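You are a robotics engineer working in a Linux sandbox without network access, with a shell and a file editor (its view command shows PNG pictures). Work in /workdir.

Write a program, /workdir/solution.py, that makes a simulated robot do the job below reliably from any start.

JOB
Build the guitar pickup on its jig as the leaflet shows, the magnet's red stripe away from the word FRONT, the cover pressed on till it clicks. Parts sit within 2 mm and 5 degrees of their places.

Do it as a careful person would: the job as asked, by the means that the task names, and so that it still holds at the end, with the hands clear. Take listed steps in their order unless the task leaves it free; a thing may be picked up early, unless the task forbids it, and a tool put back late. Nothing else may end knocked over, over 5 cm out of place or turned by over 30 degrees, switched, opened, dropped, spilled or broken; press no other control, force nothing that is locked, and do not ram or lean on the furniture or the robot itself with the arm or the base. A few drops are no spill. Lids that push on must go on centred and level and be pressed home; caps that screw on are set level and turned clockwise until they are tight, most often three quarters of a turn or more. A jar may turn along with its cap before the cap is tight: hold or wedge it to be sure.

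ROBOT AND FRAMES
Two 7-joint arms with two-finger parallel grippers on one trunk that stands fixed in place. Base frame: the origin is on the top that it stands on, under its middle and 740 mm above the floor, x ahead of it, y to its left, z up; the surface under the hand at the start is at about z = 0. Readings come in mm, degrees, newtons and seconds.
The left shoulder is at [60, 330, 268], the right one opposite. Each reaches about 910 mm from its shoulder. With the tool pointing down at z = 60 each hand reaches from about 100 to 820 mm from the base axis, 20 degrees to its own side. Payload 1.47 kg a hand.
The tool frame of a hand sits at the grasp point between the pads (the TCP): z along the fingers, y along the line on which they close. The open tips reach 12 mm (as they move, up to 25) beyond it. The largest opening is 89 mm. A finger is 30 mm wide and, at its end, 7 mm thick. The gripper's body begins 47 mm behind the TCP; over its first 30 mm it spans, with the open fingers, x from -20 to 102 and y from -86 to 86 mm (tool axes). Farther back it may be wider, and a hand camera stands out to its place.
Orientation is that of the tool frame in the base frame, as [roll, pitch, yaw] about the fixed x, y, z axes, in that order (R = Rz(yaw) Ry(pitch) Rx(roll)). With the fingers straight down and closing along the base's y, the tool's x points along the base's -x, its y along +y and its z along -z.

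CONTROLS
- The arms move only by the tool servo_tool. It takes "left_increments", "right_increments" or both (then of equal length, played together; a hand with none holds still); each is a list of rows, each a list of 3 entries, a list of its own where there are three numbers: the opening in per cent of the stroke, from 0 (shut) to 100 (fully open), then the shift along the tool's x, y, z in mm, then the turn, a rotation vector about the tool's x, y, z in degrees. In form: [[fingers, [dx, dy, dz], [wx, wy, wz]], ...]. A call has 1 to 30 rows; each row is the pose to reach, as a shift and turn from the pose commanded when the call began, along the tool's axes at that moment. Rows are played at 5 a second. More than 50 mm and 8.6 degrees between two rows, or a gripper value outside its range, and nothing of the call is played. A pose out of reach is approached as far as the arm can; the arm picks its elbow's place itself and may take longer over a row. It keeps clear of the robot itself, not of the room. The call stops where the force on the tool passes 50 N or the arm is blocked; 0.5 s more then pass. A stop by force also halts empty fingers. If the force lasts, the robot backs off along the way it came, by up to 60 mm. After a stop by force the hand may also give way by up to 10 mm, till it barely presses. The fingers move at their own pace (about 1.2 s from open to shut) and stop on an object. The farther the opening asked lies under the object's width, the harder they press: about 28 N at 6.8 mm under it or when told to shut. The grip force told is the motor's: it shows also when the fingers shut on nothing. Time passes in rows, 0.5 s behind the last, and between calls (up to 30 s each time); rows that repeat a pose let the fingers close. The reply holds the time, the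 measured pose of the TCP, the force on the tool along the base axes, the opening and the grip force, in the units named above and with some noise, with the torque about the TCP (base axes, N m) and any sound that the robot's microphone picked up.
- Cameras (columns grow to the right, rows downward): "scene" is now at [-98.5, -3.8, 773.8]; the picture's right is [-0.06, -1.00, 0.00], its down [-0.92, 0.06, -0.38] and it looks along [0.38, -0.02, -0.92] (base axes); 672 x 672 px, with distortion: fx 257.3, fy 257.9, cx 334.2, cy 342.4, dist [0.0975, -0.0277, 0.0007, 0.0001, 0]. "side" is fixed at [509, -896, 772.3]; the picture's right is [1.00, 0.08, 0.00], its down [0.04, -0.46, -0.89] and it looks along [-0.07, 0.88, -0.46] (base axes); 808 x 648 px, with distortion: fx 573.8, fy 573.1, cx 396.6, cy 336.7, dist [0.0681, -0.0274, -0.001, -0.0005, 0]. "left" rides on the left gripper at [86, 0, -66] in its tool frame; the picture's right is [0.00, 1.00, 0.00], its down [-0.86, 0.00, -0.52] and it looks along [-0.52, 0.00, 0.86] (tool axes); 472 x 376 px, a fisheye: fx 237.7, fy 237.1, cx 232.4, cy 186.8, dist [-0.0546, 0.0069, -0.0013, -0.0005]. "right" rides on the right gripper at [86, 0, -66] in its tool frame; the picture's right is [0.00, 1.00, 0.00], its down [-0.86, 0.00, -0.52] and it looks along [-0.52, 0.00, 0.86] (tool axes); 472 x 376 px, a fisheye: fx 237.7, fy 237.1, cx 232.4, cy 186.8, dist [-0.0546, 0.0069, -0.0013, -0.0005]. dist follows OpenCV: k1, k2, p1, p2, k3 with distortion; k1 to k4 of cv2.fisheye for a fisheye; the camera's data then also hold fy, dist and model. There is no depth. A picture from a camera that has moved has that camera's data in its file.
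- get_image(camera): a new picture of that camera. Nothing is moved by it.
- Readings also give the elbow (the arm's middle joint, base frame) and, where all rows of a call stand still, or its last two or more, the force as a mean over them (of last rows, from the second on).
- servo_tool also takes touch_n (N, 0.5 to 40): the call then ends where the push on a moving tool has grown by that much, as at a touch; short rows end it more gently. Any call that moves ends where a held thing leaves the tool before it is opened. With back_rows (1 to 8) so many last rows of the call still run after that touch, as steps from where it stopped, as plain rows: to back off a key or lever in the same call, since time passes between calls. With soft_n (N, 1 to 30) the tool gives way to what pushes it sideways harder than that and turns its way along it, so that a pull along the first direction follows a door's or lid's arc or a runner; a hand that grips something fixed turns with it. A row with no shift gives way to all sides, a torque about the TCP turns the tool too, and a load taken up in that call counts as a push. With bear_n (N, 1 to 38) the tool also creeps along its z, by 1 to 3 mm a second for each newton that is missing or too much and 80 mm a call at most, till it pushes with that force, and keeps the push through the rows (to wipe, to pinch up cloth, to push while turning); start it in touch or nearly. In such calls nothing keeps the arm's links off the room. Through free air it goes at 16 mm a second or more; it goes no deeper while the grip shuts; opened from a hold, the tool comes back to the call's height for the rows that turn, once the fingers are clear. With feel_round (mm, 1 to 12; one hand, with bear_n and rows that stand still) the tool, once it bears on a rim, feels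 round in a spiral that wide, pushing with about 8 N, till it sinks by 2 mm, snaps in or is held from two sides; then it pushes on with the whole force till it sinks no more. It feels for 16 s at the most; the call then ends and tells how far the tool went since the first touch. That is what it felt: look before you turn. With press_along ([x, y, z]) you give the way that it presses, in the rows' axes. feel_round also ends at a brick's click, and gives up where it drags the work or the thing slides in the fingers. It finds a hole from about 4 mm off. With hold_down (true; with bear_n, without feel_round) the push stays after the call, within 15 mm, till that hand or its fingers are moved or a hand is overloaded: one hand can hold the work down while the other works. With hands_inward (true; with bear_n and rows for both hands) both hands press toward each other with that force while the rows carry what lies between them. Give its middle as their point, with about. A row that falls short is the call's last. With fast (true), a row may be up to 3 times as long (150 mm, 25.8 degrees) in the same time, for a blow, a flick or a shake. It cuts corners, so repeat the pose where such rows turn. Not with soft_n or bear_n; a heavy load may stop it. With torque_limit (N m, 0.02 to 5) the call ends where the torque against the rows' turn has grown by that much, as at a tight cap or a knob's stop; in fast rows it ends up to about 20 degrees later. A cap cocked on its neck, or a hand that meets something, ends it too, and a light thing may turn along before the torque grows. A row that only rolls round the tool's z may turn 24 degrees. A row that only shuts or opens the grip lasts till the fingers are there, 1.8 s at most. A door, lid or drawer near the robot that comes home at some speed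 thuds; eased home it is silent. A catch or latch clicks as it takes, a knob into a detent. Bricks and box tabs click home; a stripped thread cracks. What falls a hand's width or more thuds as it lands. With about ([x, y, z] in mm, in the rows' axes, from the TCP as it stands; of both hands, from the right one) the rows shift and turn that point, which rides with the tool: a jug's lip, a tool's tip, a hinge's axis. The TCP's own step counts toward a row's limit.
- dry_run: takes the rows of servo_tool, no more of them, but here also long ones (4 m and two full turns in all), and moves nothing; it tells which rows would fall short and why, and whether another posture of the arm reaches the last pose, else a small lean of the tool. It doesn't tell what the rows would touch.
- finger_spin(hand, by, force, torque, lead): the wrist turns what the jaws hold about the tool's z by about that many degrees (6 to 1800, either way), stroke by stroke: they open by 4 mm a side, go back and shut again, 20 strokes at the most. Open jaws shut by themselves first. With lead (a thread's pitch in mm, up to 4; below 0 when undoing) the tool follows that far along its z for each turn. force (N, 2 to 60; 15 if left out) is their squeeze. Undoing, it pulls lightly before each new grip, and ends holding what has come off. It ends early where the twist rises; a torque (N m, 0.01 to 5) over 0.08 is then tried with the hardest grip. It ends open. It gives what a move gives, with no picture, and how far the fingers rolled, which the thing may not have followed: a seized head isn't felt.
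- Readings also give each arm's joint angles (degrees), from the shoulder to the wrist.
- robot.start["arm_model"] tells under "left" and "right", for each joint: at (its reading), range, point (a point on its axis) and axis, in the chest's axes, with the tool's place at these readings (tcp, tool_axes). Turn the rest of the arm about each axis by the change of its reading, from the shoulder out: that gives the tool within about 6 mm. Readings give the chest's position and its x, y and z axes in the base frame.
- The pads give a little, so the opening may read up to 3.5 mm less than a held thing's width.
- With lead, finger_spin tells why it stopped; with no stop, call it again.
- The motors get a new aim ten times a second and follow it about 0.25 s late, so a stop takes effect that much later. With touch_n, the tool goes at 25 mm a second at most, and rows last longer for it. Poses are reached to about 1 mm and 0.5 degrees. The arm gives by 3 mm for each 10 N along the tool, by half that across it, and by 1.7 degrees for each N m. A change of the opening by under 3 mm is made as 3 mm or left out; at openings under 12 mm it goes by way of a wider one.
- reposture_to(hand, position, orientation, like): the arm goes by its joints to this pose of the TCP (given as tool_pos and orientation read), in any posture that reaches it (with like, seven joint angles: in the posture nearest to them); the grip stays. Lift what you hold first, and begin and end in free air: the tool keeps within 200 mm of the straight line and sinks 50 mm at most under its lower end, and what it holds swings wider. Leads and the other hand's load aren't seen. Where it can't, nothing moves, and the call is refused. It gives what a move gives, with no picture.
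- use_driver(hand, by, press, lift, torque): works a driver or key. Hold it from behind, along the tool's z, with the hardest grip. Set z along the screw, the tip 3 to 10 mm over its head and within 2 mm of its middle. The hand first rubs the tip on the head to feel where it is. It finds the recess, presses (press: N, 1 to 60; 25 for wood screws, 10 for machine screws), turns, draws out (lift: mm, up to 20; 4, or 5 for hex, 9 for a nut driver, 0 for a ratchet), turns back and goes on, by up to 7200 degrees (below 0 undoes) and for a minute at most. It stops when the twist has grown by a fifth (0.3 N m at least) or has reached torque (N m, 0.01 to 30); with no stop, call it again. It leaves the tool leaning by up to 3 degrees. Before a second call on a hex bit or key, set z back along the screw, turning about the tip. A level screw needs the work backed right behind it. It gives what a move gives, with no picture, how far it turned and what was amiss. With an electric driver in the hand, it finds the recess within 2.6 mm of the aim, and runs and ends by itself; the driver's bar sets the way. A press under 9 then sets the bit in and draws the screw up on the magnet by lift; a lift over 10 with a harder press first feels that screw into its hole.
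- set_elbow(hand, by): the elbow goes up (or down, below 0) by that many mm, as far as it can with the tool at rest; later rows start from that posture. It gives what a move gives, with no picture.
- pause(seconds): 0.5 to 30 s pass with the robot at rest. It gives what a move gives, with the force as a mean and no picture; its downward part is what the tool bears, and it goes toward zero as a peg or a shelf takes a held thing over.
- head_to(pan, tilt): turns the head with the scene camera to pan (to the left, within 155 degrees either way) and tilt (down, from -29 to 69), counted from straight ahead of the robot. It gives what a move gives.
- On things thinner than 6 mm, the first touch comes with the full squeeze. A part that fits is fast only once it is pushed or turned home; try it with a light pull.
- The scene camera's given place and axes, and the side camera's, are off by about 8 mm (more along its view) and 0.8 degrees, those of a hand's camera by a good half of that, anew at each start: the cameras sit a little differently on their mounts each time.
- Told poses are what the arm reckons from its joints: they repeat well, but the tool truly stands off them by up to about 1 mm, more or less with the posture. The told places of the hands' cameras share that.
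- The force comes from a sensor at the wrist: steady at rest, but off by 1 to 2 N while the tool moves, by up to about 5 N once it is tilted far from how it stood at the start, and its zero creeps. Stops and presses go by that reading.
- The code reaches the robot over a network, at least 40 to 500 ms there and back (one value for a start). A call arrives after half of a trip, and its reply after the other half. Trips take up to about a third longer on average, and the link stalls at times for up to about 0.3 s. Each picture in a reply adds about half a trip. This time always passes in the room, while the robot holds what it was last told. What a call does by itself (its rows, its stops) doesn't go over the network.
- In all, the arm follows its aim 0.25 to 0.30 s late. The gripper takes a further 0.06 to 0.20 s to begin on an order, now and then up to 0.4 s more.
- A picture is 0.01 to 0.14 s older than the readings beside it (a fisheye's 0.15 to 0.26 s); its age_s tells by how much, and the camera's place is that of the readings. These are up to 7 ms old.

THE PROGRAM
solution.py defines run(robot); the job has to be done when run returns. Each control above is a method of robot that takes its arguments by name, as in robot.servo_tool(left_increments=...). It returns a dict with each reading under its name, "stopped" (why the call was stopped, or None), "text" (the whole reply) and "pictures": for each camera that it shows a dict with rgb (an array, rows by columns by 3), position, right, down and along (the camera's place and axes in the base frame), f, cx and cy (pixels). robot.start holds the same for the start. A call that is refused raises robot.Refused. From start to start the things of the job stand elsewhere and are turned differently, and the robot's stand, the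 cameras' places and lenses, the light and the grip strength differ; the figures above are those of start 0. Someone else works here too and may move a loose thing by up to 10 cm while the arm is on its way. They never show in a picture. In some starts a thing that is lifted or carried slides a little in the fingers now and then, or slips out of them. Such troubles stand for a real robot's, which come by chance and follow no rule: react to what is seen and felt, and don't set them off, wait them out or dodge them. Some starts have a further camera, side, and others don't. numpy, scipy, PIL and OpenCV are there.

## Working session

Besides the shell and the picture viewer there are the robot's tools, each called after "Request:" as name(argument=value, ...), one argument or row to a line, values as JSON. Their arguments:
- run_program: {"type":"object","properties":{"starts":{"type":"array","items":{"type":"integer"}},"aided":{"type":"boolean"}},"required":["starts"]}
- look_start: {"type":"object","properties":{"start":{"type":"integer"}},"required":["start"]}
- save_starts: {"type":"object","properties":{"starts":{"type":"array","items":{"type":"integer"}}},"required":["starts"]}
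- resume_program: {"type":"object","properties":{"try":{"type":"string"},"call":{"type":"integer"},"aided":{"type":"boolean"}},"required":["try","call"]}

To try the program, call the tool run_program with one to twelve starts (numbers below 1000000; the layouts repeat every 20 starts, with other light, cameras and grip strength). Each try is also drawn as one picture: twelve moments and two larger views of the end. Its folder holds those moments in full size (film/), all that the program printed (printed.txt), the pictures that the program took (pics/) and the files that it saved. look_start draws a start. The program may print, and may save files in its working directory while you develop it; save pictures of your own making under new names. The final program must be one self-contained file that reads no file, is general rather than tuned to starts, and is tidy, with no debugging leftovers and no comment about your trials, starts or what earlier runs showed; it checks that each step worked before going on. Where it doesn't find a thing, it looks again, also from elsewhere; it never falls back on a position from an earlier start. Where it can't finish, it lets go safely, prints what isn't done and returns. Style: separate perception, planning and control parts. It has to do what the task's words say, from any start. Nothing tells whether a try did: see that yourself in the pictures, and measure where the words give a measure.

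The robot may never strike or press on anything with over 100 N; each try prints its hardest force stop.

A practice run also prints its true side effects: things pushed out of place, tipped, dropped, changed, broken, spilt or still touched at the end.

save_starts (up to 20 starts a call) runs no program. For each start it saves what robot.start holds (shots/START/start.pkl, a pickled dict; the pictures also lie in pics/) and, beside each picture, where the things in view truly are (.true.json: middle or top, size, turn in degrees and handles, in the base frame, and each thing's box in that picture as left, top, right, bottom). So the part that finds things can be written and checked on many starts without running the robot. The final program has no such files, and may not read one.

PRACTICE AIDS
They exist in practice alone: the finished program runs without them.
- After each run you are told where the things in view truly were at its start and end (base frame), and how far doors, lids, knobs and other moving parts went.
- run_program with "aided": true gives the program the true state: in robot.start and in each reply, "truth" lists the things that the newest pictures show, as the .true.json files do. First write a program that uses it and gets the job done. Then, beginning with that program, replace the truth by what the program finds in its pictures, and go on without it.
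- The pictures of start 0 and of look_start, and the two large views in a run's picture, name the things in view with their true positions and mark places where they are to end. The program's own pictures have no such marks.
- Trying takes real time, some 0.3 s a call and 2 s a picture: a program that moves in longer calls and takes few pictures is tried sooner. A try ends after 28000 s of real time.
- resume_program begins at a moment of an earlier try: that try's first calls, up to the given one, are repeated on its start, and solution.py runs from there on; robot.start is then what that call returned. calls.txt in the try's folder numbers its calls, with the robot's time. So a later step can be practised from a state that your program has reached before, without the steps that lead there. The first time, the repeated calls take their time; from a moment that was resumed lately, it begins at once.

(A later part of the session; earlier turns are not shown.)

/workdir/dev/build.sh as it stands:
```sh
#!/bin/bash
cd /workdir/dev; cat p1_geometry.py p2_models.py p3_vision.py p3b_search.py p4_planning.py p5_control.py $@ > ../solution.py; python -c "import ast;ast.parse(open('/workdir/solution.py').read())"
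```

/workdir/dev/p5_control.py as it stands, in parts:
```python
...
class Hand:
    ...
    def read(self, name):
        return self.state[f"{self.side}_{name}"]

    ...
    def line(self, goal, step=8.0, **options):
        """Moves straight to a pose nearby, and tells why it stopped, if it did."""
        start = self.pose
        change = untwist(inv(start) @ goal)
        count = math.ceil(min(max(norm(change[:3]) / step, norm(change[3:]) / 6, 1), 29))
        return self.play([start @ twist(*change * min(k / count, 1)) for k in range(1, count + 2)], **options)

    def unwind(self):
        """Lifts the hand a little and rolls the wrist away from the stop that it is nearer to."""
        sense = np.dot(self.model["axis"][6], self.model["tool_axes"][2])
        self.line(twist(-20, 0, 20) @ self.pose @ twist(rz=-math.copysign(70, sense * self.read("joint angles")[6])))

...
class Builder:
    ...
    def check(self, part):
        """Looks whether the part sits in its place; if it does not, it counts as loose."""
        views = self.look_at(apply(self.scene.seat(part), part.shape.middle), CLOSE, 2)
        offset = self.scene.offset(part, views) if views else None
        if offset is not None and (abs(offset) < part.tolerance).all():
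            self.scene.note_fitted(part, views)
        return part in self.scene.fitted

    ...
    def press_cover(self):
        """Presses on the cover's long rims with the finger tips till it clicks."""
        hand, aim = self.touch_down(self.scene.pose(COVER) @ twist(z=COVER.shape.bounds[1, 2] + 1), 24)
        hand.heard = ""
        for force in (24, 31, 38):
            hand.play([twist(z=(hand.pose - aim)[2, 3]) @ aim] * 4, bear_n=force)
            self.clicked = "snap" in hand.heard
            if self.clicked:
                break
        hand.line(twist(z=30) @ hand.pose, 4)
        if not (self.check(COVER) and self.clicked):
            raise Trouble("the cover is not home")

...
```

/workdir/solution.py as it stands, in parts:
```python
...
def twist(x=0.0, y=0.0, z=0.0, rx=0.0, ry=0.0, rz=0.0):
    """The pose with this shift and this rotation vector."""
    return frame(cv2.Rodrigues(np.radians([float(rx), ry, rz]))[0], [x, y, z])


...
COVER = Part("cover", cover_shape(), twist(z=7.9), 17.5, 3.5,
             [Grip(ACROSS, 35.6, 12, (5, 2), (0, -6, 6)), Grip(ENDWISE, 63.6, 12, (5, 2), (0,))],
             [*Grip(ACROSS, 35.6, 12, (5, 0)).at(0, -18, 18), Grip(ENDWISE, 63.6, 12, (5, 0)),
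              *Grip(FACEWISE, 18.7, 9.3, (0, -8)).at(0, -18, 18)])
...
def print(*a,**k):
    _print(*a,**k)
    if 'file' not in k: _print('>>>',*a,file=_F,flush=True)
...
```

Request:
run_program(
  starts=[336,241,242,243,244,245,246,247,248,249],
  aided=true,
)

```text
start 336: the program ran to its end; ended at 558 s after 348 calls; force stops 0; side effects: none; picture: runs/055_start336/film.png
truly, at the start (base frame, mm): pickup baseplate middle [161.0, 232.0, 11.0], turned 63.0 degrees; bar magnet middle [340.0, 180.0, 20.0], turned 90.0 degrees; black coil bobbin middle [454.0, -50.0, 6.0], turned -133.0 degrees; cream coil bobbin middle [157.0, -154.0, 6.0], turned 118.0 degrees; pickup cover middle [285.0, -153.0, 19.0], turned 6.0 degrees; pickup jig middle [295.0, 40.0, 22.0], turned -90.0 degrees; pickup work board middle [295.0, 40.0, 9.0], turned -90.0 degrees; guitar pickup leaflet middle [604.0, -11.0, 133.0], turned -91.0 degrees; yellow pedal lead middle [314.0, -423.0, 4.0]; yellow patch plug middle [205.0, -402.0, 7.0], turned -90.0 degrees; yellow patch plug middle [205.0, -444.0, 7.0], turned -90.0 degrees; green pedal lead middle [314.0, -507.0, 4.0]
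truly, at the end (base frame, mm): pickup baseplate middle [295.0, 40.0, 38.0], turned 90.0 degrees; bar magnet middle [294.0, 41.0, 39.0], turned -90.0 degrees; black coil bobbin middle [286.0, 40.0, 47.0], turned -90.0 degrees; cream coil bobbin middle [303.0, 41.0, 47.0], turned 90.0 degrees; pickup cover middle [295.0, 40.0, 45.0], turned -90.0 degrees; yellow pedal lead middle [314.0, -423.0, 4.0]; yellow patch plug middle [205.0, -402.0, 7.0], turned -90.0 degrees; yellow patch plug middle [205.0, -444.0, 7.0], turned -90.0 degrees; green pedal lead middle [314.0, -507.0, 4.0]; blue pedal lead middle [314.0, 503.0, 4.0]; blue patch plug middle [205.0, 482.0, 7.0], turned -90.0 degrees; green patch plug middle [205.0, -486.0, 7.0], turned -90.0 degrees; blue patch plug middle [205.0, 524.0, 7.0], turned -90.0 degrees; green patch plug middle [205.0, -528.0, 7.0], turned -90.0 degrees; red patch plug middle [205.0, 566.0, 7.0], turned -90.0 degrees; red pedal lead middle [314.0, 587.0, 4.0]
truly, parts that move: drum pad set volume knob turns from 0 (shut) to 270 (open) degrees: 0 at the start, 0 to 0 on the way, 0 at the end
The pickup is built, and its cover has clicked.

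start 241: the program ran to its end; ended at 529 s after 299 calls; force stops 0; side effects: none; picture: runs/055_start241/film.png
truly, at the start (base frame, mm): pickup baseplate middle [192.0, 174.0, 16.0], turned 98.0 degrees; bar magnet middle [340.0, 130.0, 20.0], turned 90.0 degrees; black coil bobbin middle [403.0, -154.0, 15.0], turned -109.0 degrees; cream coil bobbin middle [200.0, -123.0, 15.0], turned 101.0 degrees; pickup cover middle [311.0, -155.0, 19.0], turned 93.0 degrees; guitar pickup leaflet middle [581.0, 59.0, 133.0], turned -85.0 degrees; pickup jig middle [295.0, -10.0, 22.0], turned -90.0 degrees; pickup work board middle [295.0, -10.0, 9.0], turned -90.0 degrees; blue pedal lead middle [314.0, 453.0, 4.0]; blue patch plug middle [205.0, 432.0, 7.0], turned -90.0 degrees; blue patch plug middle [205.0, 474.0, 7.0], turned -90.0 degrees; yellow pedal lead middle [314.0, -473.0, 4.0]
truly, at the end (base frame, mm): pickup baseplate middle [295.0, -10.0, 38.0], turned 90.0 degrees; bar magnet middle [295.0, -11.0, 39.0], turned -90.0 degrees; black coil bobbin middle [287.0, -11.0, 47.0], turned -90.0 degrees; cream coil bobbin middle [303.0, -11.0, 47.0], turned -90.0 degrees; pickup cover middle [295.0, -10.0, 45.0], turned 90.0 degrees; blue pedal lead middle [314.0, 453.0, 4.0]; yellow pedal lead middle [314.0, -473.0, 4.0]; blue patch plug middle [205.0, 432.0, 7.0], turned -90.0 degrees; yellow patch plug middle [205.0, -452.0, 7.0], turned -90.0 degrees; blue patch plug middle [205.0, 474.0, 7.0], turned -90.0 degrees; yellow patch plug middle [205.0, -494.0, 7.0], turned -90.0 degrees; red pedal lead middle [314.0, 537.0, 4.0]; red patch plug middle [205.0, 516.0, 7.0], turned -90.0 degrees; green patch plug middle [205.0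, -536.0, 7.0], turned -90.0 degrees; green pedal lead middle [314.0, -557.0, 4.0]; red patch plug middle [205.0, 558.0, 7.0], turned -90.0 degrees
The pickup is built, and its cover has clicked.

start 242: the program ran to its end; ended at 589 s after 418 calls; force stops 0; side effects: none; picture: runs/055_start242/film.png
truly, at the start (base frame, mm): pickup baseplate middle [113.0, 228.0, 11.0], turned -84.0 degrees; bar magnet middle [290.0, 180.0, 20.0], turned 90.0 degrees; black coil bobbin middle [404.0, 150.0, 6.0], turned 42.0 degrees; cream coil bobbin middle [156.0, -131.0, 15.0], turned 21.0 degrees; pickup cover middle [243.0, -132.0, 19.0], turned -56.0 degrees; guitar pickup leaflet middle [548.0, 63.0, 133.0], turned -89.0 degrees; pickup jig middle [245.0, 40.0, 22.0], turned -90.0 degrees; pickup work board middle [245.0, 40.0, 9.0], turned -90.0 degrees; drum pad set volume knob middle [761.0, -220.0, 84.0], turned to 0.0 degrees (shut 0.0, open 270.0); blue pedal lead middle [264.0, 503.0, 4.0]; drum pad set power switch middle [756.0, -370.0, 90.0], turned to -0.0 degrees (shut 0.0, open 36.0)
truly, at the end (base frame, mm): pickup baseplate middle [245.0, 39.0, 38.0], turned -90.0 degrees; bar magnet middle [245.0, 39.0, 39.0], turned -90.0 degrees; black coil bobbin middle [237.0, 40.0, 47.0], turned 90.0 degrees; cream coil bobbin middle [253.0, 39.0, 47.0], turned 90.0 degrees; pickup cover middle [245.0, 39.0, 45.0], turned -90.0 degrees; yellow pedal lead middle [264.0, -423.0, 4.0]; blue pedal lead middle [264.0, 503.0, 4.0]; green pedal lead middle [264.0, -507.0, 4.0]; yellow patch plug middle [155.0, -402.0, 7.0], turned -90.0 degrees; yellow patch plug middle [155.0, -444.0, 7.0], turned -90.0 degrees; blue patch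 plug middle [155.0, 482.0, 7.0], turned -90.0 degrees; green patch plug middle [155.0, -486.0, 7.0], turned -90.0 degrees; blue patch plug middle [155.0, 524.0, 7.0], turned -90.0 degrees; green patch plug middle [155.0, -528.0, 7.0], turned -90.0 degrees; red pedal lead middle [264.0, 587.0, 4.0]; red patch plug middle [155.0, 566.0, 7.0], turned -90.0 degrees
truly, parts that move: drum pad set volume knob turns from 0 (shut) to 270 (open) degrees: 0 at the start, 0 to 0 on the way, 0 at the end; drum pad set power switch turns from 0 (shut) to 36 (open) degrees: -0 at the start, -0 to -0 on the way, -0 at the end
The pickup is built, and its cover has clicked.

start 243: the program ran to its end; ended at 424 s after 298 calls; force stops 0; side effects: none; picture: runs/055_start243/film.png
truly, at the start (base frame, mm): pickup baseplate middle [189.0, 96.0, 16.0], turned -2.0 degrees; bar magnet middle [340.0, 230.0, 20.0], turned 90.0 degrees; black coil bobbin middle [378.0, 230.0, 15.0], turned 110.0 degrees; cream coil bobbin middle [259.0, -127.0, 12.0], turned 23.0 degrees; pickup cover middle [297.0, -28.0, 19.0], turned 45.0 degrees; guitar pickup leaflet middle [576.0, 51.0, 133.0], turned -81.0 degrees; pickup jig middle [295.0, 90.0, 22.0], turned -90.0 degrees; pickup work board middle [295.0, 90.0, 9.0], turned -90.0 degrees; drum pad set volume knob middle [811.0, -170.0, 84.0], turned to 0.0 degrees (shut 0.0, open 270.0); blue pedal lead middle [314.0, 553.0, 4.0]; blue patch plug middle [205.0, 532.0, 7.0], turned -90.0 degrees
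truly, at the end (base frame, mm): pickup baseplate middle [295.0, 90.0, 38.0], turned -90.0 degrees; bar magnet middle [295.0, 90.0, 39.0], turned -90.0 degrees; black coil bobbin middle [288.0, 90.0, 47.0], turned 90.0 degrees; cream coil bobbin middle [303.0, 90.0, 47.0], turned -90.0 degrees; pickup cover middle [295.0, 90.0, 45.0], turned -90.0 degrees; green pedal lead middle [314.0, -457.0, 4.0]; yellow pedal lead middle [314.0, -373.0, 4.0]; green patch plug middle [205.0, -436.0, 7.0], turned -90.0 degrees; yellow patch plug middle [205.0, -394.0, 7.0], turned -90.0 degrees; green patch plug middle [205.0, -478.0, 7.0], turned -90.0 degrees; yellow patch plug middle [205.0, -352.0, 7.0], turned -90.0 degrees; blue patch plug middle [205.0, 532.0, 7.0], turned -90.0 degrees; blue pedal lead middle [314.0, 553.0, 4.0]; blue patch plug middle [205.0, 574.0, 7.0], turned -90.0 degrees; red patch plug middle [205.0, 616.0, 7.0], turned -90.0 degrees; red pedal lead middle [314.0, 637.0, 4.0]
truly, parts that move: drum pad set volume knob turns from 0 (shut) to 270 (open) degrees: 0 at the start, 0 to 0 on the way, 0 at the end
The pickup is built, and its cover has clicked.

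start 244: the program ran to its end; ended at 482 s after 325 calls; force stops 0; side effects: none; picture: runs/055_start244/film.png
truly, at the start (base frame, mm): pickup baseplate middle [206.0, 66.0, 20.0], turned -121.0 degrees; bar magnet middle [340.0, 130.0, 20.0], turned 90.0 degrees; black coil bobbin middle [456.0, -22.0, 6.0], turned 4.0 degrees; cream coil bobbin middle [208.0, -78.0, 15.0], turned -134.0 degrees; pickup cover middle [293.0, -150.0, 19.0], turned -90.0 degrees; guitar pickup leaflet middle [610.0, -11.0, 133.0], turned -92.0 degrees; pickup jig middle [295.0, -10.0, 22.0], turned -90.0 degrees; pickup work board middle [295.0, -10.0, 9.0], turned -90.0 degrees; blue pedal lead middle [314.0, 453.0, 4.0]; blue patch plug middle [205.0, 432.0, 7.0], turned -90.0 degrees
truly, at the end (base frame, mm): pickup baseplate middle [295.0, -10.0, 38.0], turned -90.0 degrees; bar magnet middle [295.0, -11.0, 39.0], turned -90.0 degrees; black coil bobbin middle [287.0, -10.0, 47.0], turned 90.0 degrees; cream coil bobbin middle [303.0, -11.0, 47.0], turned -90.0 degrees; pickup cover middle [295.0, -10.0, 45.0], turned -90.0 degrees; blue pedal lead middle [314.0, 453.0, 4.0]; yellow pedal lead middle [314.0, -473.0, 4.0]; blue patch plug middle [205.0, 432.0, 7.0], turned -90.0 degrees; yellow patch plug middle [205.0, -452.0, 7.0], turned -90.0 degrees; blue patch plug middle [205.0, 474.0, 7.0], turned -90.0 degrees; yellow patch plug middle [205.0, -494.0, 7.0], turned -90.0 degrees; red pedal lead middle [314.0, 537.0, 4.0]; red patch plug middle [205.0, 516.0, 7.0], turned -90.0 degrees; green patch plug middle [205.0, -536.0, 7.0], turned -90.0 degrees; green pedal lead middle [314.0, -557.0, 4.0]; red patch plug middle [205.0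, 558.0, 7.0], turned -90.0 degrees
Trying again: the left hand did not get through (stopped in row 7 (left hand): the held thing left the tool; the commanded pose is now the measured one).
The pickup is built, and its cover has clicked.

start 245: the program ran to its end; ended at 524 s after 310 calls; force stops 0; side effects: none; picture: runs/055_start245/film.png
truly, at the start (base frame, mm): pickup baseplate middle [232.0, 161.0, 20.0], turned -127.0 degrees; bar magnet middle [340.0, 130.0, 20.0], turned 90.0 degrees; black coil bobbin middle [433.0, -100.0, 6.0], turned -63.0 degrees; cream coil bobbin middle [158.0, 103.0, 6.0], turned -64.0 degrees; pickup cover middle [312.0, -210.0, 19.0], turned 146.0 degrees; pickup jig middle [295.0, -10.0, 22.0], turned -90.0 degrees; guitar pickup leaflet middle [592.0, -20.0, 133.0], turned -94.0 degrees; pickup work board middle [295.0, -10.0, 9.0], turned -90.0 degrees
truly, at the end (base frame, mm): pickup baseplate middle [295.0, -9.0, 38.0], turned -90.0 degrees; bar magnet middle [295.0, -9.0, 39.0], turned -89.0 degrees; black coil bobbin middle [287.0, -10.0, 47.0], turned -90.0 degrees; cream coil bobbin middle [303.0, -9.0, 47.0], turned 90.0 degrees; pickup cover middle [295.0, -9.0, 45.0], turned -90.0 degrees; blue pedal lead middle [314.0, 453.0, 4.0]; yellow pedal lead middle [314.0, -473.0, 4.0]; blue patch plug middle [205.0, 432.0, 7.0], turned -90.0 degrees; yellow patch plug middle [205.0, -452.0, 7.0], turned -90.0 degrees; blue patch plug middle [205.0, 474.0, 7.0], turned -90.0 degrees; yellow patch plug middle [205.0, -494.0, 7.0], turned -90.0 degrees; red pedal lead middle [314.0, 537.0, 4.0]; red patch plug middle [205.0, 516.0, 7.0], turned -90.0 degrees; green patch plug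 middle [205.0, -536.0, 7.0], turned -90.0 degrees; green pedal lead middle [314.0, -557.0, 4.0]; red patch plug middle [205.0, 558.0, 7.0], turned -90.0 degrees
truly, parts that move: drum pad set volume knob turns from 0 (shut) to 270 (open) degrees: 0 at the start, 0 to 0 on the way, 0 at the end
The pickup is built, and its cover has clicked.

start 246: the program ran to its end; ended at 442 s after 299 calls; force stops 0; side effects: none; picture: runs/055_start246/film.png
truly, at the start (base frame, mm): pickup baseplate middle [257.0, 217.0, 20.0], turned 145.0 degrees; bar magnet middle [340.0, 180.0, 20.0], turned 90.0 degrees; black coil bobbin middle [445.0, 166.0, 6.0], turned 53.0 degrees; cream coil bobbin middle [170.0, -75.0, 11.0], turned -147.0 degrees; pickup cover middle [281.0, -130.0, 19.0], turned -29.0 degrees; guitar pickup leaflet middle [607.0, -14.0, 133.0], turned -88.0 degrees; pickup jig middle [295.0, 40.0, 22.0], turned -90.0 degrees; pickup work board middle [295.0, 40.0, 9.0], turned -90.0 degrees; blue pedal lead middle [314.0, 503.0, 4.0]; blue patch plug middle [205.0, 482.0, 7.0], turned -90.0 degrees; blue patch plug middle [205.0, 524.0, 7.0], turned -90.0 degrees; red pedal lead middle [314.0, 587.0, 4.0]; red patch plug middle [205.0, 566.0, 7.0], turned -90.0 degrees
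truly, at the end (base frame, mm): pickup baseplate middle [295.0, 39.0, 38.0], turned 90.0 degrees; bar magnet middle [295.0, 40.0, 39.0], turned -90.0 degrees; black coil bobbin middle [288.0, 40.0, 47.0], turned 90.0 degrees; cream coil bobbin middle [303.0, 39.0, 47.0], turned -90.0 degrees; pickup cover middle [295.0, 39.0, 45.0], turned -90.0 degrees; yellow pedal lead middle [314.0, -423.0, 4.0]; yellow patch plug middle [205.0, -402.0, 7.0], turned -90.0 degrees; yellow patch plug middle [205.0, -444.0, 7.0], turned -90.0 degrees; blue pedal lead middle [314.0, 503.0, 4.0]; green pedal lead middle [314.0, -507.0, 4.0]; blue patch plug middle [205.0, 482.0, 7.0], turned -90.0 degrees; green patch plug middle [205.0, -486.0, 7.0], turned -90.0 degrees; blue patch plug middle [205.0, 524.0, 7.0], turned -90.0 degrees; green patch plug middle [205.0, -528.0, 7.0], turned -90.0 degrees; red patch plug middle [205.0, 566.0, 7.0], turned -90.0 degrees; red pedal lead middle [314.0, 587.0, 4.0]
The pickup is built, and its cover has clicked.

start 247: the program ran to its end; ended at 656 s after 431 calls; force stops 0; side effects: none; picture: runs/055_start247/film.png
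truly, at the start (base frame, mm): pickup baseplate middle [209.0, 136.0, 20.0], turned 104.0 degrees; bar magnet middle [340.0, 130.0, 20.0], turned 90.0 degrees; black coil bobbin middle [387.0, -185.0, 15.0], turned -89.0 degrees; cream coil bobbin middle [189.0, -51.0, 15.0], turned -92.0 degrees; pickup cover middle [293.0, -150.0, 19.0], turned -90.0 degrees; guitar pickup leaflet middle [563.0, -102.0, 133.0], turned -100.0 degrees; drum pad set power switch middle [806.0, -420.0, 90.0], turned to -0.0 degrees (shut 0.0, open 36.0); drum pad set volume knob middle [811.0, -270.0, 84.0], turned to 0.0 degrees (shut 0.0, open 270.0); pickup jig middle [295.0, -10.0, 22.0], turned -90.0 degrees; pickup work board middle [295.0, -10.0, 9.0], turned -90.0 degrees; yellow pedal lead middle [314.0, -473.0, 4.0]; green pedal lead middle [314.0, -557.0, 4.0]; blue pedal lead middle [314.0, 453.0, 4.0]; blue patch plug middle [205.0, 432.0, 7.0], turned -90.0 degrees; yellow patch plug middle [205.0, -452.0, 7.0], turned -90.0 degrees; yellow patch plug middle [205.0, -494.0, 7.0], turned -90.0 degrees
truly, at the end (base frame, mm): pickup baseplate middle [295.0, -10.0, 38.0], turned 90.0 degrees; bar magnet middle [296.0, -9.0, 39.0], turned -90.0 degrees; black coil bobbin middle [287.0, -9.0, 47.0], turned -90.0 degrees; cream coil bobbin middle [303.0, -10.0, 47.0], turned -90.0 degrees; pickup cover middle [295.0, -10.0, 45.0], turned -90.0 degrees; blue pedal lead middle [314.0, 453.0, 4.0]; yellow pedal lead middle [314.0, -473.0, 4.0]; blue patch plug middle [205.0, 432.0, 7.0], turned -90.0 degrees; yellow patch plug middle [205.0, -452.0, 7.0], turned -90.0 degrees; blue patch plug middle [205.0, 474.0, 7.0], turned -90.0 degrees; yellow patch plug middle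 [205.0, -494.0, 7.0], turned -90.0 degrees; red pedal lead middle [314.0, 537.0, 4.0]; red patch plug middle [205.0, 516.0, 7.0], turned -90.0 degrees; green patch plug middle [205.0, -536.0, 7.0], turned -90.0 degrees; green pedal lead middle [314.0, -557.0, 4.0]; red patch plug middle [205.0, 558.0, 7.0], turned -90.0 degrees
truly, parts that move: drum pad set power switch turns from 0 (shut) to 36 (open) degrees: -0 at the start, -0 to -0 on the way, -0 at the end; drum pad set volume knob turns from 0 (shut) to 270 (open) degrees: 0 at the start, 0 to 0 on the way, 0 at the end
Trying again: the right hand did not get through (stopped in row 19 (right hand): the held thing left the tool; the commanded pose is now the measured one).
Trying again: the magnet has been moved.
The pickup is built, and its cover has clicked.

start 248: the program ran to its end; ended at 595 s after 347 calls; force stops 0; side effects: none; picture: runs/055_start248/film.png
truly, at the start (base frame, mm): pickup baseplate middle [181.0, -17.0, 16.0], turned -3.0 degrees; bar magnet middle [340.0, 130.0, 20.0], turned 90.0 degrees; black coil bobbin middle [445.0, 88.0, 6.0], turned -130.0 degrees; cream coil bobbin middle [166.0, -97.0, 7.0], turned 81.0 degrees; pickup cover middle [293.0, -150.0, 19.0], turned -90.0 degrees; pickup jig middle [295.0, -10.0, 22.0], turned -90.0 degrees; pickup work board middle [295.0, -10.0, 9.0], turned -90.0 degrees; guitar pickup leaflet middle [608.0, 5.0, 133.0], turned -89.0 degrees; blue pedal lead middle [314.0, 453.0, 4.0]; blue patch plug middle [205.0, 432.0, 7.0], turned -90.0 degrees
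truly, at the end (base frame, mm): pickup baseplate middle [295.0, -10.0, 38.0], turned -90.0 degrees; bar magnet middle [295.0, -10.0, 39.0], turned -90.0 degrees; black coil bobbin middle [287.0, -10.0, 47.0], turned -90.0 degrees; cream coil bobbin middle [303.0, -10.0, 47.0], turned 90.0 degrees; pickup cover middle [295.0, -10.0, 45.0], turned -89.0 degrees; blue pedal lead middle [314.0, 453.0, 4.0]; yellow pedal lead middle [314.0, -473.0, 4.0]; blue patch plug middle [205.0, 432.0, 7.0], turned -90.0 degrees; yellow patch plug middle [205.0, -452.0, 7.0], turned -90.0 degrees; blue patch plug middle [205.0, 474.0, 7.0], turned -90.0 degrees; yellow patch plug middle [205.0, -494.0, 7.0], turned -90.0 degrees; red pedal lead middle [314.0, 537.0, 4.0]; red patch plug middle [205.0, 516.0, 7.0], turned -90.0 degrees; green patch plug middle [205.0, -536.0, 7.0], turned -90.0 degrees; green pedal lead middle [314.0, -557.0, 4.0]; red patch plug middle [205.0, 558.0, 7.0], turned -90.0 degrees
The pickup is built, and its cover has clicked.

start 249: the program ran to its end; ended at 472 s after 330 calls; force stops 0; side effects: none; picture: runs/055_start249/film.png
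truly, at the start (base frame, mm): pickup baseplate middle [156.0, 56.0, 16.0], turned -129.0 degrees; bar magnet middle [340.0, 230.0, 20.0], turned 90.0 degrees; black coil bobbin middle [438.0, 0.0, 6.0], turned -96.0 degrees; cream coil bobbin middle [313.0, -136.0, 6.0], turned 24.0 degrees; pickup cover middle [283.0, -37.0, 19.0], turned 16.0 degrees; guitar pickup leaflet middle [586.0, 68.0, 133.0], turned -93.0 degrees; pickup jig middle [295.0, 90.0, 22.0], turned -90.0 degrees; pickup work board middle [295.0, 90.0, 9.0], turned -90.0 degrees; yellow pedal lead middle [314.0, -373.0, 4.0]; yellow patch plug middle [205.0, -352.0, 7.0], turned -90.0 degrees; yellow patch plug middle [205.0, -394.0, 7.0], turned -90.0 degrees
truly, at the end (base frame, mm): pickup baseplate middle [295.0, 90.0, 38.0], turned 90.0 degrees; bar magnet middle [295.0, 89.0, 39.0], turned -91.0 degrees; black coil bobbin middle [287.0, 90.0, 47.0], turned 90.0 degrees; cream coil bobbin middle [303.0, 90.0, 47.0], turned 90.0 degrees; pickup cover middle [295.0, 90.0, 45.0], turned -90.0 degrees; green pedal lead middle [314.0, -457.0, 4.0]; yellow pedal lead middle [314.0, -373.0, 4.0]; green patch plug middle [205.0, -436.0, 7.0], turned -90.0 degrees; yellow patch plug middle [205.0, -394.0, 7.0], turned -90.0 degrees; green patch plug middle [205.0, -478.0, 7.0], turned -90.0 degrees; yellow patch plug middle [205.0, -352.0, 7.0], turned -90.0 degrees; blue patch plug middle [205.0, 532.0, 7.0], turned -90.0 degrees; blue pedal lead middle [314.0, 553.0, 4.0]; blue patch plug middle [205.0, 574.0, 7.0], turned -90.0 degrees; red patch plug middle [205.0, 616.0, 7.0], turned -90.0 degrees; red pedal lead middle [314.0, 637.0, 4.0]
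truly, parts that move: drum pad set volume knob turns from 0 (shut) to 270 (open) degrees: 0 at the start, 0 to 0 on the way, 0 at the end
The pickup is built, and its cover has clicked.
```

```bash
cd /workdir/dev && ./build.sh && python sm.py 055_ 170 12; echo; grep -h -A6 "MOVE.*magnet fit" ../runs/055_start336/log.txt | cut -c1-150 | grep -E "load|lower"; grep -v "dry run" ../runs/055_start247/log.txt | grep -E "magnet|>>>" | cut -c1-190
```

```text
055_start241 OK r:bas r:mag r:bla l:cre l:cov mag [-0.65 -0.45  0.36] dry 0 bear 1 [299 478s] END t 529.2
    [290 473s] play left stopped stopped in row 4 (left hand): the held thing left the tool; the commanded pose is now the measured one heard None [295.3 -9.2 84.8 180. -0.3 
055_start242 OK l:bas* r:bas l:mag l:bla l:cre l:cov mag [ 0.02  0.13 -0.08] dry 67 bear 1 [417 543s] END t 588.5
    [342 478s] measure cover False [46, 47] [ 243.1 -132.4 9.8 -4. 0.3 -55.9] [0.54, 0.02] true [298.0, -120.0, 19.0] y-50.0 t0
    [342 478s] find cover [ 243.66 -132.07 19.06]
    [408 537s] play left stopped stopped in row 2 (left hand): the held thing left the tool; the commanded pose is now the measured one heard None [ 247.1 38.4 79.2 -179.4 -0
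055_start243 OK r:bas l:mag l:bla l:cre l:cov mag [ 0.73  0.43 -0.39] dry 0 bear 1 [298 416s] END t 423.7
    [253 392s] follow True 46 [ 0.8 0.2 33.7 180. -0.1 0.2] unbound [ 1.1 0.2 33.5 179.8 -0. 0.1] side [ 0.9 0.2 33.7 179.9 -0.1 0.1] 0.84 true [295.0, 90.0, 70.0] y-89.0 t0 
055_start244 OK l:bas l:mag l:bla l:bla l:cre l:cov mag [ 0.09  0.39 -0.11] dry 0 bear 1 [325 452s] END t 481.9
    [135 246s] lower True [ 0.46 -0.19 -6.9 -0.2 -0.15 0.17] [-1.4 1.4 5.8] 10.9
    [165 291s] play left stopped stopped in row 7 (left hand): the held thing left the tool; the commanded pose is now the measured one heard None [361.4 -15.8 83.1 180. -0.7
    >>> Trying again: the left hand did not get through (stopped in row 7 (left hand): the held thing left the tool; the commanded pose is now the measured one).
    [238 380s] follow True 45 [ -5. -0. 25.4 -177.4 -0.4 -90.7] unbound [ -4.4 -0. 24.8 -177. -0.8 -91.1] side [ -5. -0.1 25.4 -177.3 -0.4 -90.7] 0.91 true [303.0, -12.0, 66.
    [316 446s] play left stopped stopped in row 6 (left hand): the held thing left the tool; the commanded pose is now the measured one heard None [ 294.7 -10.7 87.1 -179.8 -
055_start245 OK r:bas r:mag r:bla r:cre r:cov mag [-0.32  0.29 -0.74] dry 0 bear 1 [310 476s] END t 523.7
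    [68 191s] measure baseplate False [14, 15] [231. 160.3 8.6 0.2 0.1 53.6] [0.09, 0.16] true [268.0, 116.0, 20.0] y-118.0 t0
    [68 191s] find baseplate [231.01 160.26 18.62]
    [301 470s] play right stopped stopped in row 1 (right hand): the held thing left the tool; the commanded pose is now the measured one heard None [296.6 -7.7 79. 179.5 0.1
055_start246 OK r:bas l:mag l:bla l:cre l:cov mag [0.84 0.6  0.24] dry 0 bear 1 [299 423s] END t 441.6
055_start247 OK r:bas r:mag r:mag* l:mag* l:mag* l:mag r:bla r:cre r:cov mag [0.8  0.38 0.53] dry 0 bear 1 [431 579s] END t 656.1
    [125 231s] play right stopped stopped in row 19 (right hand): the held thing left the tool; the commanded pose is now the measured one heard None [ 307.7 23.9 86.3 -179.8
    >>> Trying again: the right hand did not get through (stopped in row 19 (right hand): the held thing left the tool; the commanded pose is now the measured one).
    [146 278s] confirm magnet False 29 [319.2 35.9 32.2 166.7 0.2 130.8] 0.17 true [319.0, 37.0, 30.0] y-48.0 t180
    >>> Trying again: the magnet has been moved.
    [276 454s] measure black bobbin False [49, 50] [ 388.5 -184.7 8.8 0.1 0.2 -88.7] [0.04, 0.03] true [343.0, -134.0, 15.0] y-84.0 t0
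    [276 454s] find black bobbin [ 388.48 -184.7 14.06]
055_start248 OK l:bas l:mag l:bla l:cre* l:cre l:cov mag [-0.33  0.19 -1.27] dry 0 bear 1 [347 483s] END t 594.9
    [124 244s] follow True 25 [ 0.1 0.2 27.2 -179.9 -0.2 0.2] unbound [ 0.1 0.2 27.1 -179.7 -0.4 0.2] side [ 0.1 0.2 27.2 -179.9 -0.3 0.2] 0.96 true [295.0, -10.0, 60.0] y-89
    [171 293s] lower True [ 0.19 0.18 -9.7 0.09 0.38 -0.03] [1.7 1.9 4. ] 57.6
    [178 298s] lower True [ 0.04 0.27 -9.7 0.09 -0.22 0.11] [-0.2 2. 4.9] 57.6
    [185 303s] lower True [ 0.39 0.01 -9.92 -0.21 -0.32 0.06] [-0.5 1.5 4.5] 57.6
055_start249 OK l:bas l:mag l:bla l:cre* l:cre l:cov mag [ 0.15 -0.26 -0.08] dry 0 bear 1 [330 471s] END t 471.7
055_start336 OK r:bas* r:bas l:mag l:bla l:cre l:cov mag [ 0.57  0.66 -0.46] dry 0 bear 1 [347 481s] END t 557.4
    [141 268s] measure magnet False [25, 26] [340.9 180.4 18.3 9. -0.2 89.6] [0.14, 0.92] true [340.0, 180.0, 20.0] y90.0 t0
    [141 268s] find magnet [341.31 180.44 20.64]
    [181 321s] lower True [-0.09 -0.33 -6.71 0.2 0. -0.18] [-0.8 2.5 9.6] 10.8
    [216 375s] lower True [ 0.51 0.57 -10.49 -0.01 0.15 0.13] [-0.7 0.5 3.6] 57.6

[162 308s]   lower False [-0.57  0.54 -0.23  0.1  -0.2   0.09] [ 0.1 -0.2 -0.1] 18.7
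[164 310s]   load 32 [  -0.     0.1   26.6 -179.6   -0.1    0.1] unbound [   0.1    0.1   26.4 -179.6   -0.2    0.1] prior [   0.3   -0.4   26.6 -179.
[181 321s]   lower True [-0.09 -0.33 -6.71  0.2   0.   -0.18] [-0.8  2.5  9.6] 10.8
[59 56s] seek magnet True [0, 3, 6, 1, 9, 12] [340.1 128.6  18.1   8.4  -0.5  89.9] true [340.0, 130.0, 20.0] y90.0 t0
[110 220s] measure magnet True [21, 22] [340.4 129.5  16.9   0.   -0.   89.5] [1.0, 0.9] true [340.0, 130.0, 20.0] y90.0 t0
[114 222s] MOVE right magnet fit [  0.    0.   26.5 180.    0.    0. ] 18.3 cost 22 at [ 340.4  129.5   43.4 -180.    -0.    89.5] to [295.4 -10.2  36.3  -0.    0.  -90.3]
[115 223s] confirm magnet True 23 [340.8 129.3  16.9   0.   -0.   89.2] 0.84 true [340.0, 130.0, 20.0] y90.0 t0
>>> Trying again: the right hand did not get through (stopped in row 19 (right hand): the held thing left the tool; the commanded pose is now the measured one).
[134 251s] measure magnet True [25, 26] [319.2  35.9  32.2 166.7   0.2 130.8] [0.91, 0.81] true [319.0, 37.0, 30.0] y-48.0 t180
[145 278s] MOVE right magnet LAY [  0.   16.2 -13.9  -0.  -60.   90. ] 57.7 cost 17 at [328.7  44.2  49.4 179.8  46.7  40.6] to [338.  129.3  22.1  90.   -0.   89.8]
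[146 278s] confirm magnet False 29 [319.2  35.9  32.2 166.7   0.2 130.8] 0.17 true [319.0, 37.0, 30.0] y-48.0 t180
>>> Trying again: the magnet has been moved.
[154 292s] measure magnet True [30, 31] [319.4  36.4  31.6 180.    0.  130.9] [1.0, 1.0] true [319.0, 37.0, 30.0] y-48.0 t180
[168 327s] MOVE left magnet LAY [ -0.  -10.6 -19.9   0.   60.   90. ] 57.7 cost 40 at [311.4  29.5  51.5 180.  -60.   40.9] to [ 342.7  129.3   23.2 -104.9   -0.    89.8]
[169 328s] confirm magnet True 34 [320.1  36.4  31.6 180.    0.  131.8] 0.97 true [319.0, 37.0, 30.0] y-48.0 t180
[195 356s] measure magnet True [36, 37] [344.3 129.1  22.1  90.    0.1 -90. ] [1.0, 1.0] true [342.0, 130.0, 23.0] y-90.0 t90
[206 394s] MOVE left magnet LAY [  0.   17.9  17.7 180.   80.   90. ] 57.7 cost 118 at [ 326.5  129.    40.1 -179.9  -10.     0. ] to [286.2 120.5  12.2  40.    0.  -90.2]
[207 395s] confirm magnet True 40 [344.5 129.   22.1  90.    0.1 -90.4] 1.0 true [342.0, 130.0, 23.0] y-90.0 t90
[232 417s] measure magnet True [42, 43] [288.5 120.5   8.9  -0.    0.  -88.4] [1.0, 0.97] true [289.0, 121.0, 12.0] y-89.0 t0
[236 420s] MOVE left magnet fit [  0.    0.   26.5 180.    0.    0. ] 18.3 cost 9 at [288.5 120.5  35.4 180.    0.  -88.4] to [295.2 -10.   36.3  -0.    0.  -89.4]
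[237 420s] confirm magnet True 44 [288.  120.2   8.9  -0.    0.  -88.5] 0.92 true [289.0, 121.0, 12.0] y-89.0 t0
[268 439s] offset magnet True [47, 48] [ 0.8   0.04  0.38 -1.08  0.53  1.53] [0.8, 0.91] [0.75 0.42] true [295.0, -10.0, 39.0] y-89.0 t0
>>> The pickup is built, and its cover has clicked.
```

```bash
cd /workdir/dev && python - <<'E'
s=open('p5_control.py').read()
old='''    def unwind(self):
'''
new='''    def lift_off(self):
        """Lifts the finger tips off a thing, and goes on if the robot takes that for a lost load and stops."""
        above = twist(z=30) @ self.pose
        if self.line(above, 4):
            self.line(above, 4)

    def unwind(self):
'''
assert s.count(old)==1; s=s.replace(old,new)
old='''        hand.line(twist(z=30) @ hand.pose, 4)
        if not (self.check(COVER)'''
new='''        hand.lift_off()
        if not (self.check(COVER)'''
assert s.count(old)==1; s=s.replace(old,new)
open('p5_control.py','w').write(s)
E
./build.sh && awk 'length>120' ../solution.py | wc -l && cp ../solution.py final_v7.py && python - <<'E'
import ast,re,collections
src=open('/workdir/solution.py').read(); t=ast.parse(src)
names=set()
for n in ast.walk(t):
    if isinstance(n,(ast.FunctionDef,ast.ClassDef)): names.add(n.name)
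    if isinstance(n,ast.Name) and isinstance(n.ctx,ast.Store): names.add(n.id)
    if isinstance(n,ast.alias): names.add(n.asname or n.name)
c=collections.Counter(re.findall(r'\w+',src))
print('used once:',[n for n in names if c[n]<2]); print(re.findall(r'open\(|truth|pickle',src), len(src.split('\n')))
E
```

```text
0
used once: []
[] 1890
```

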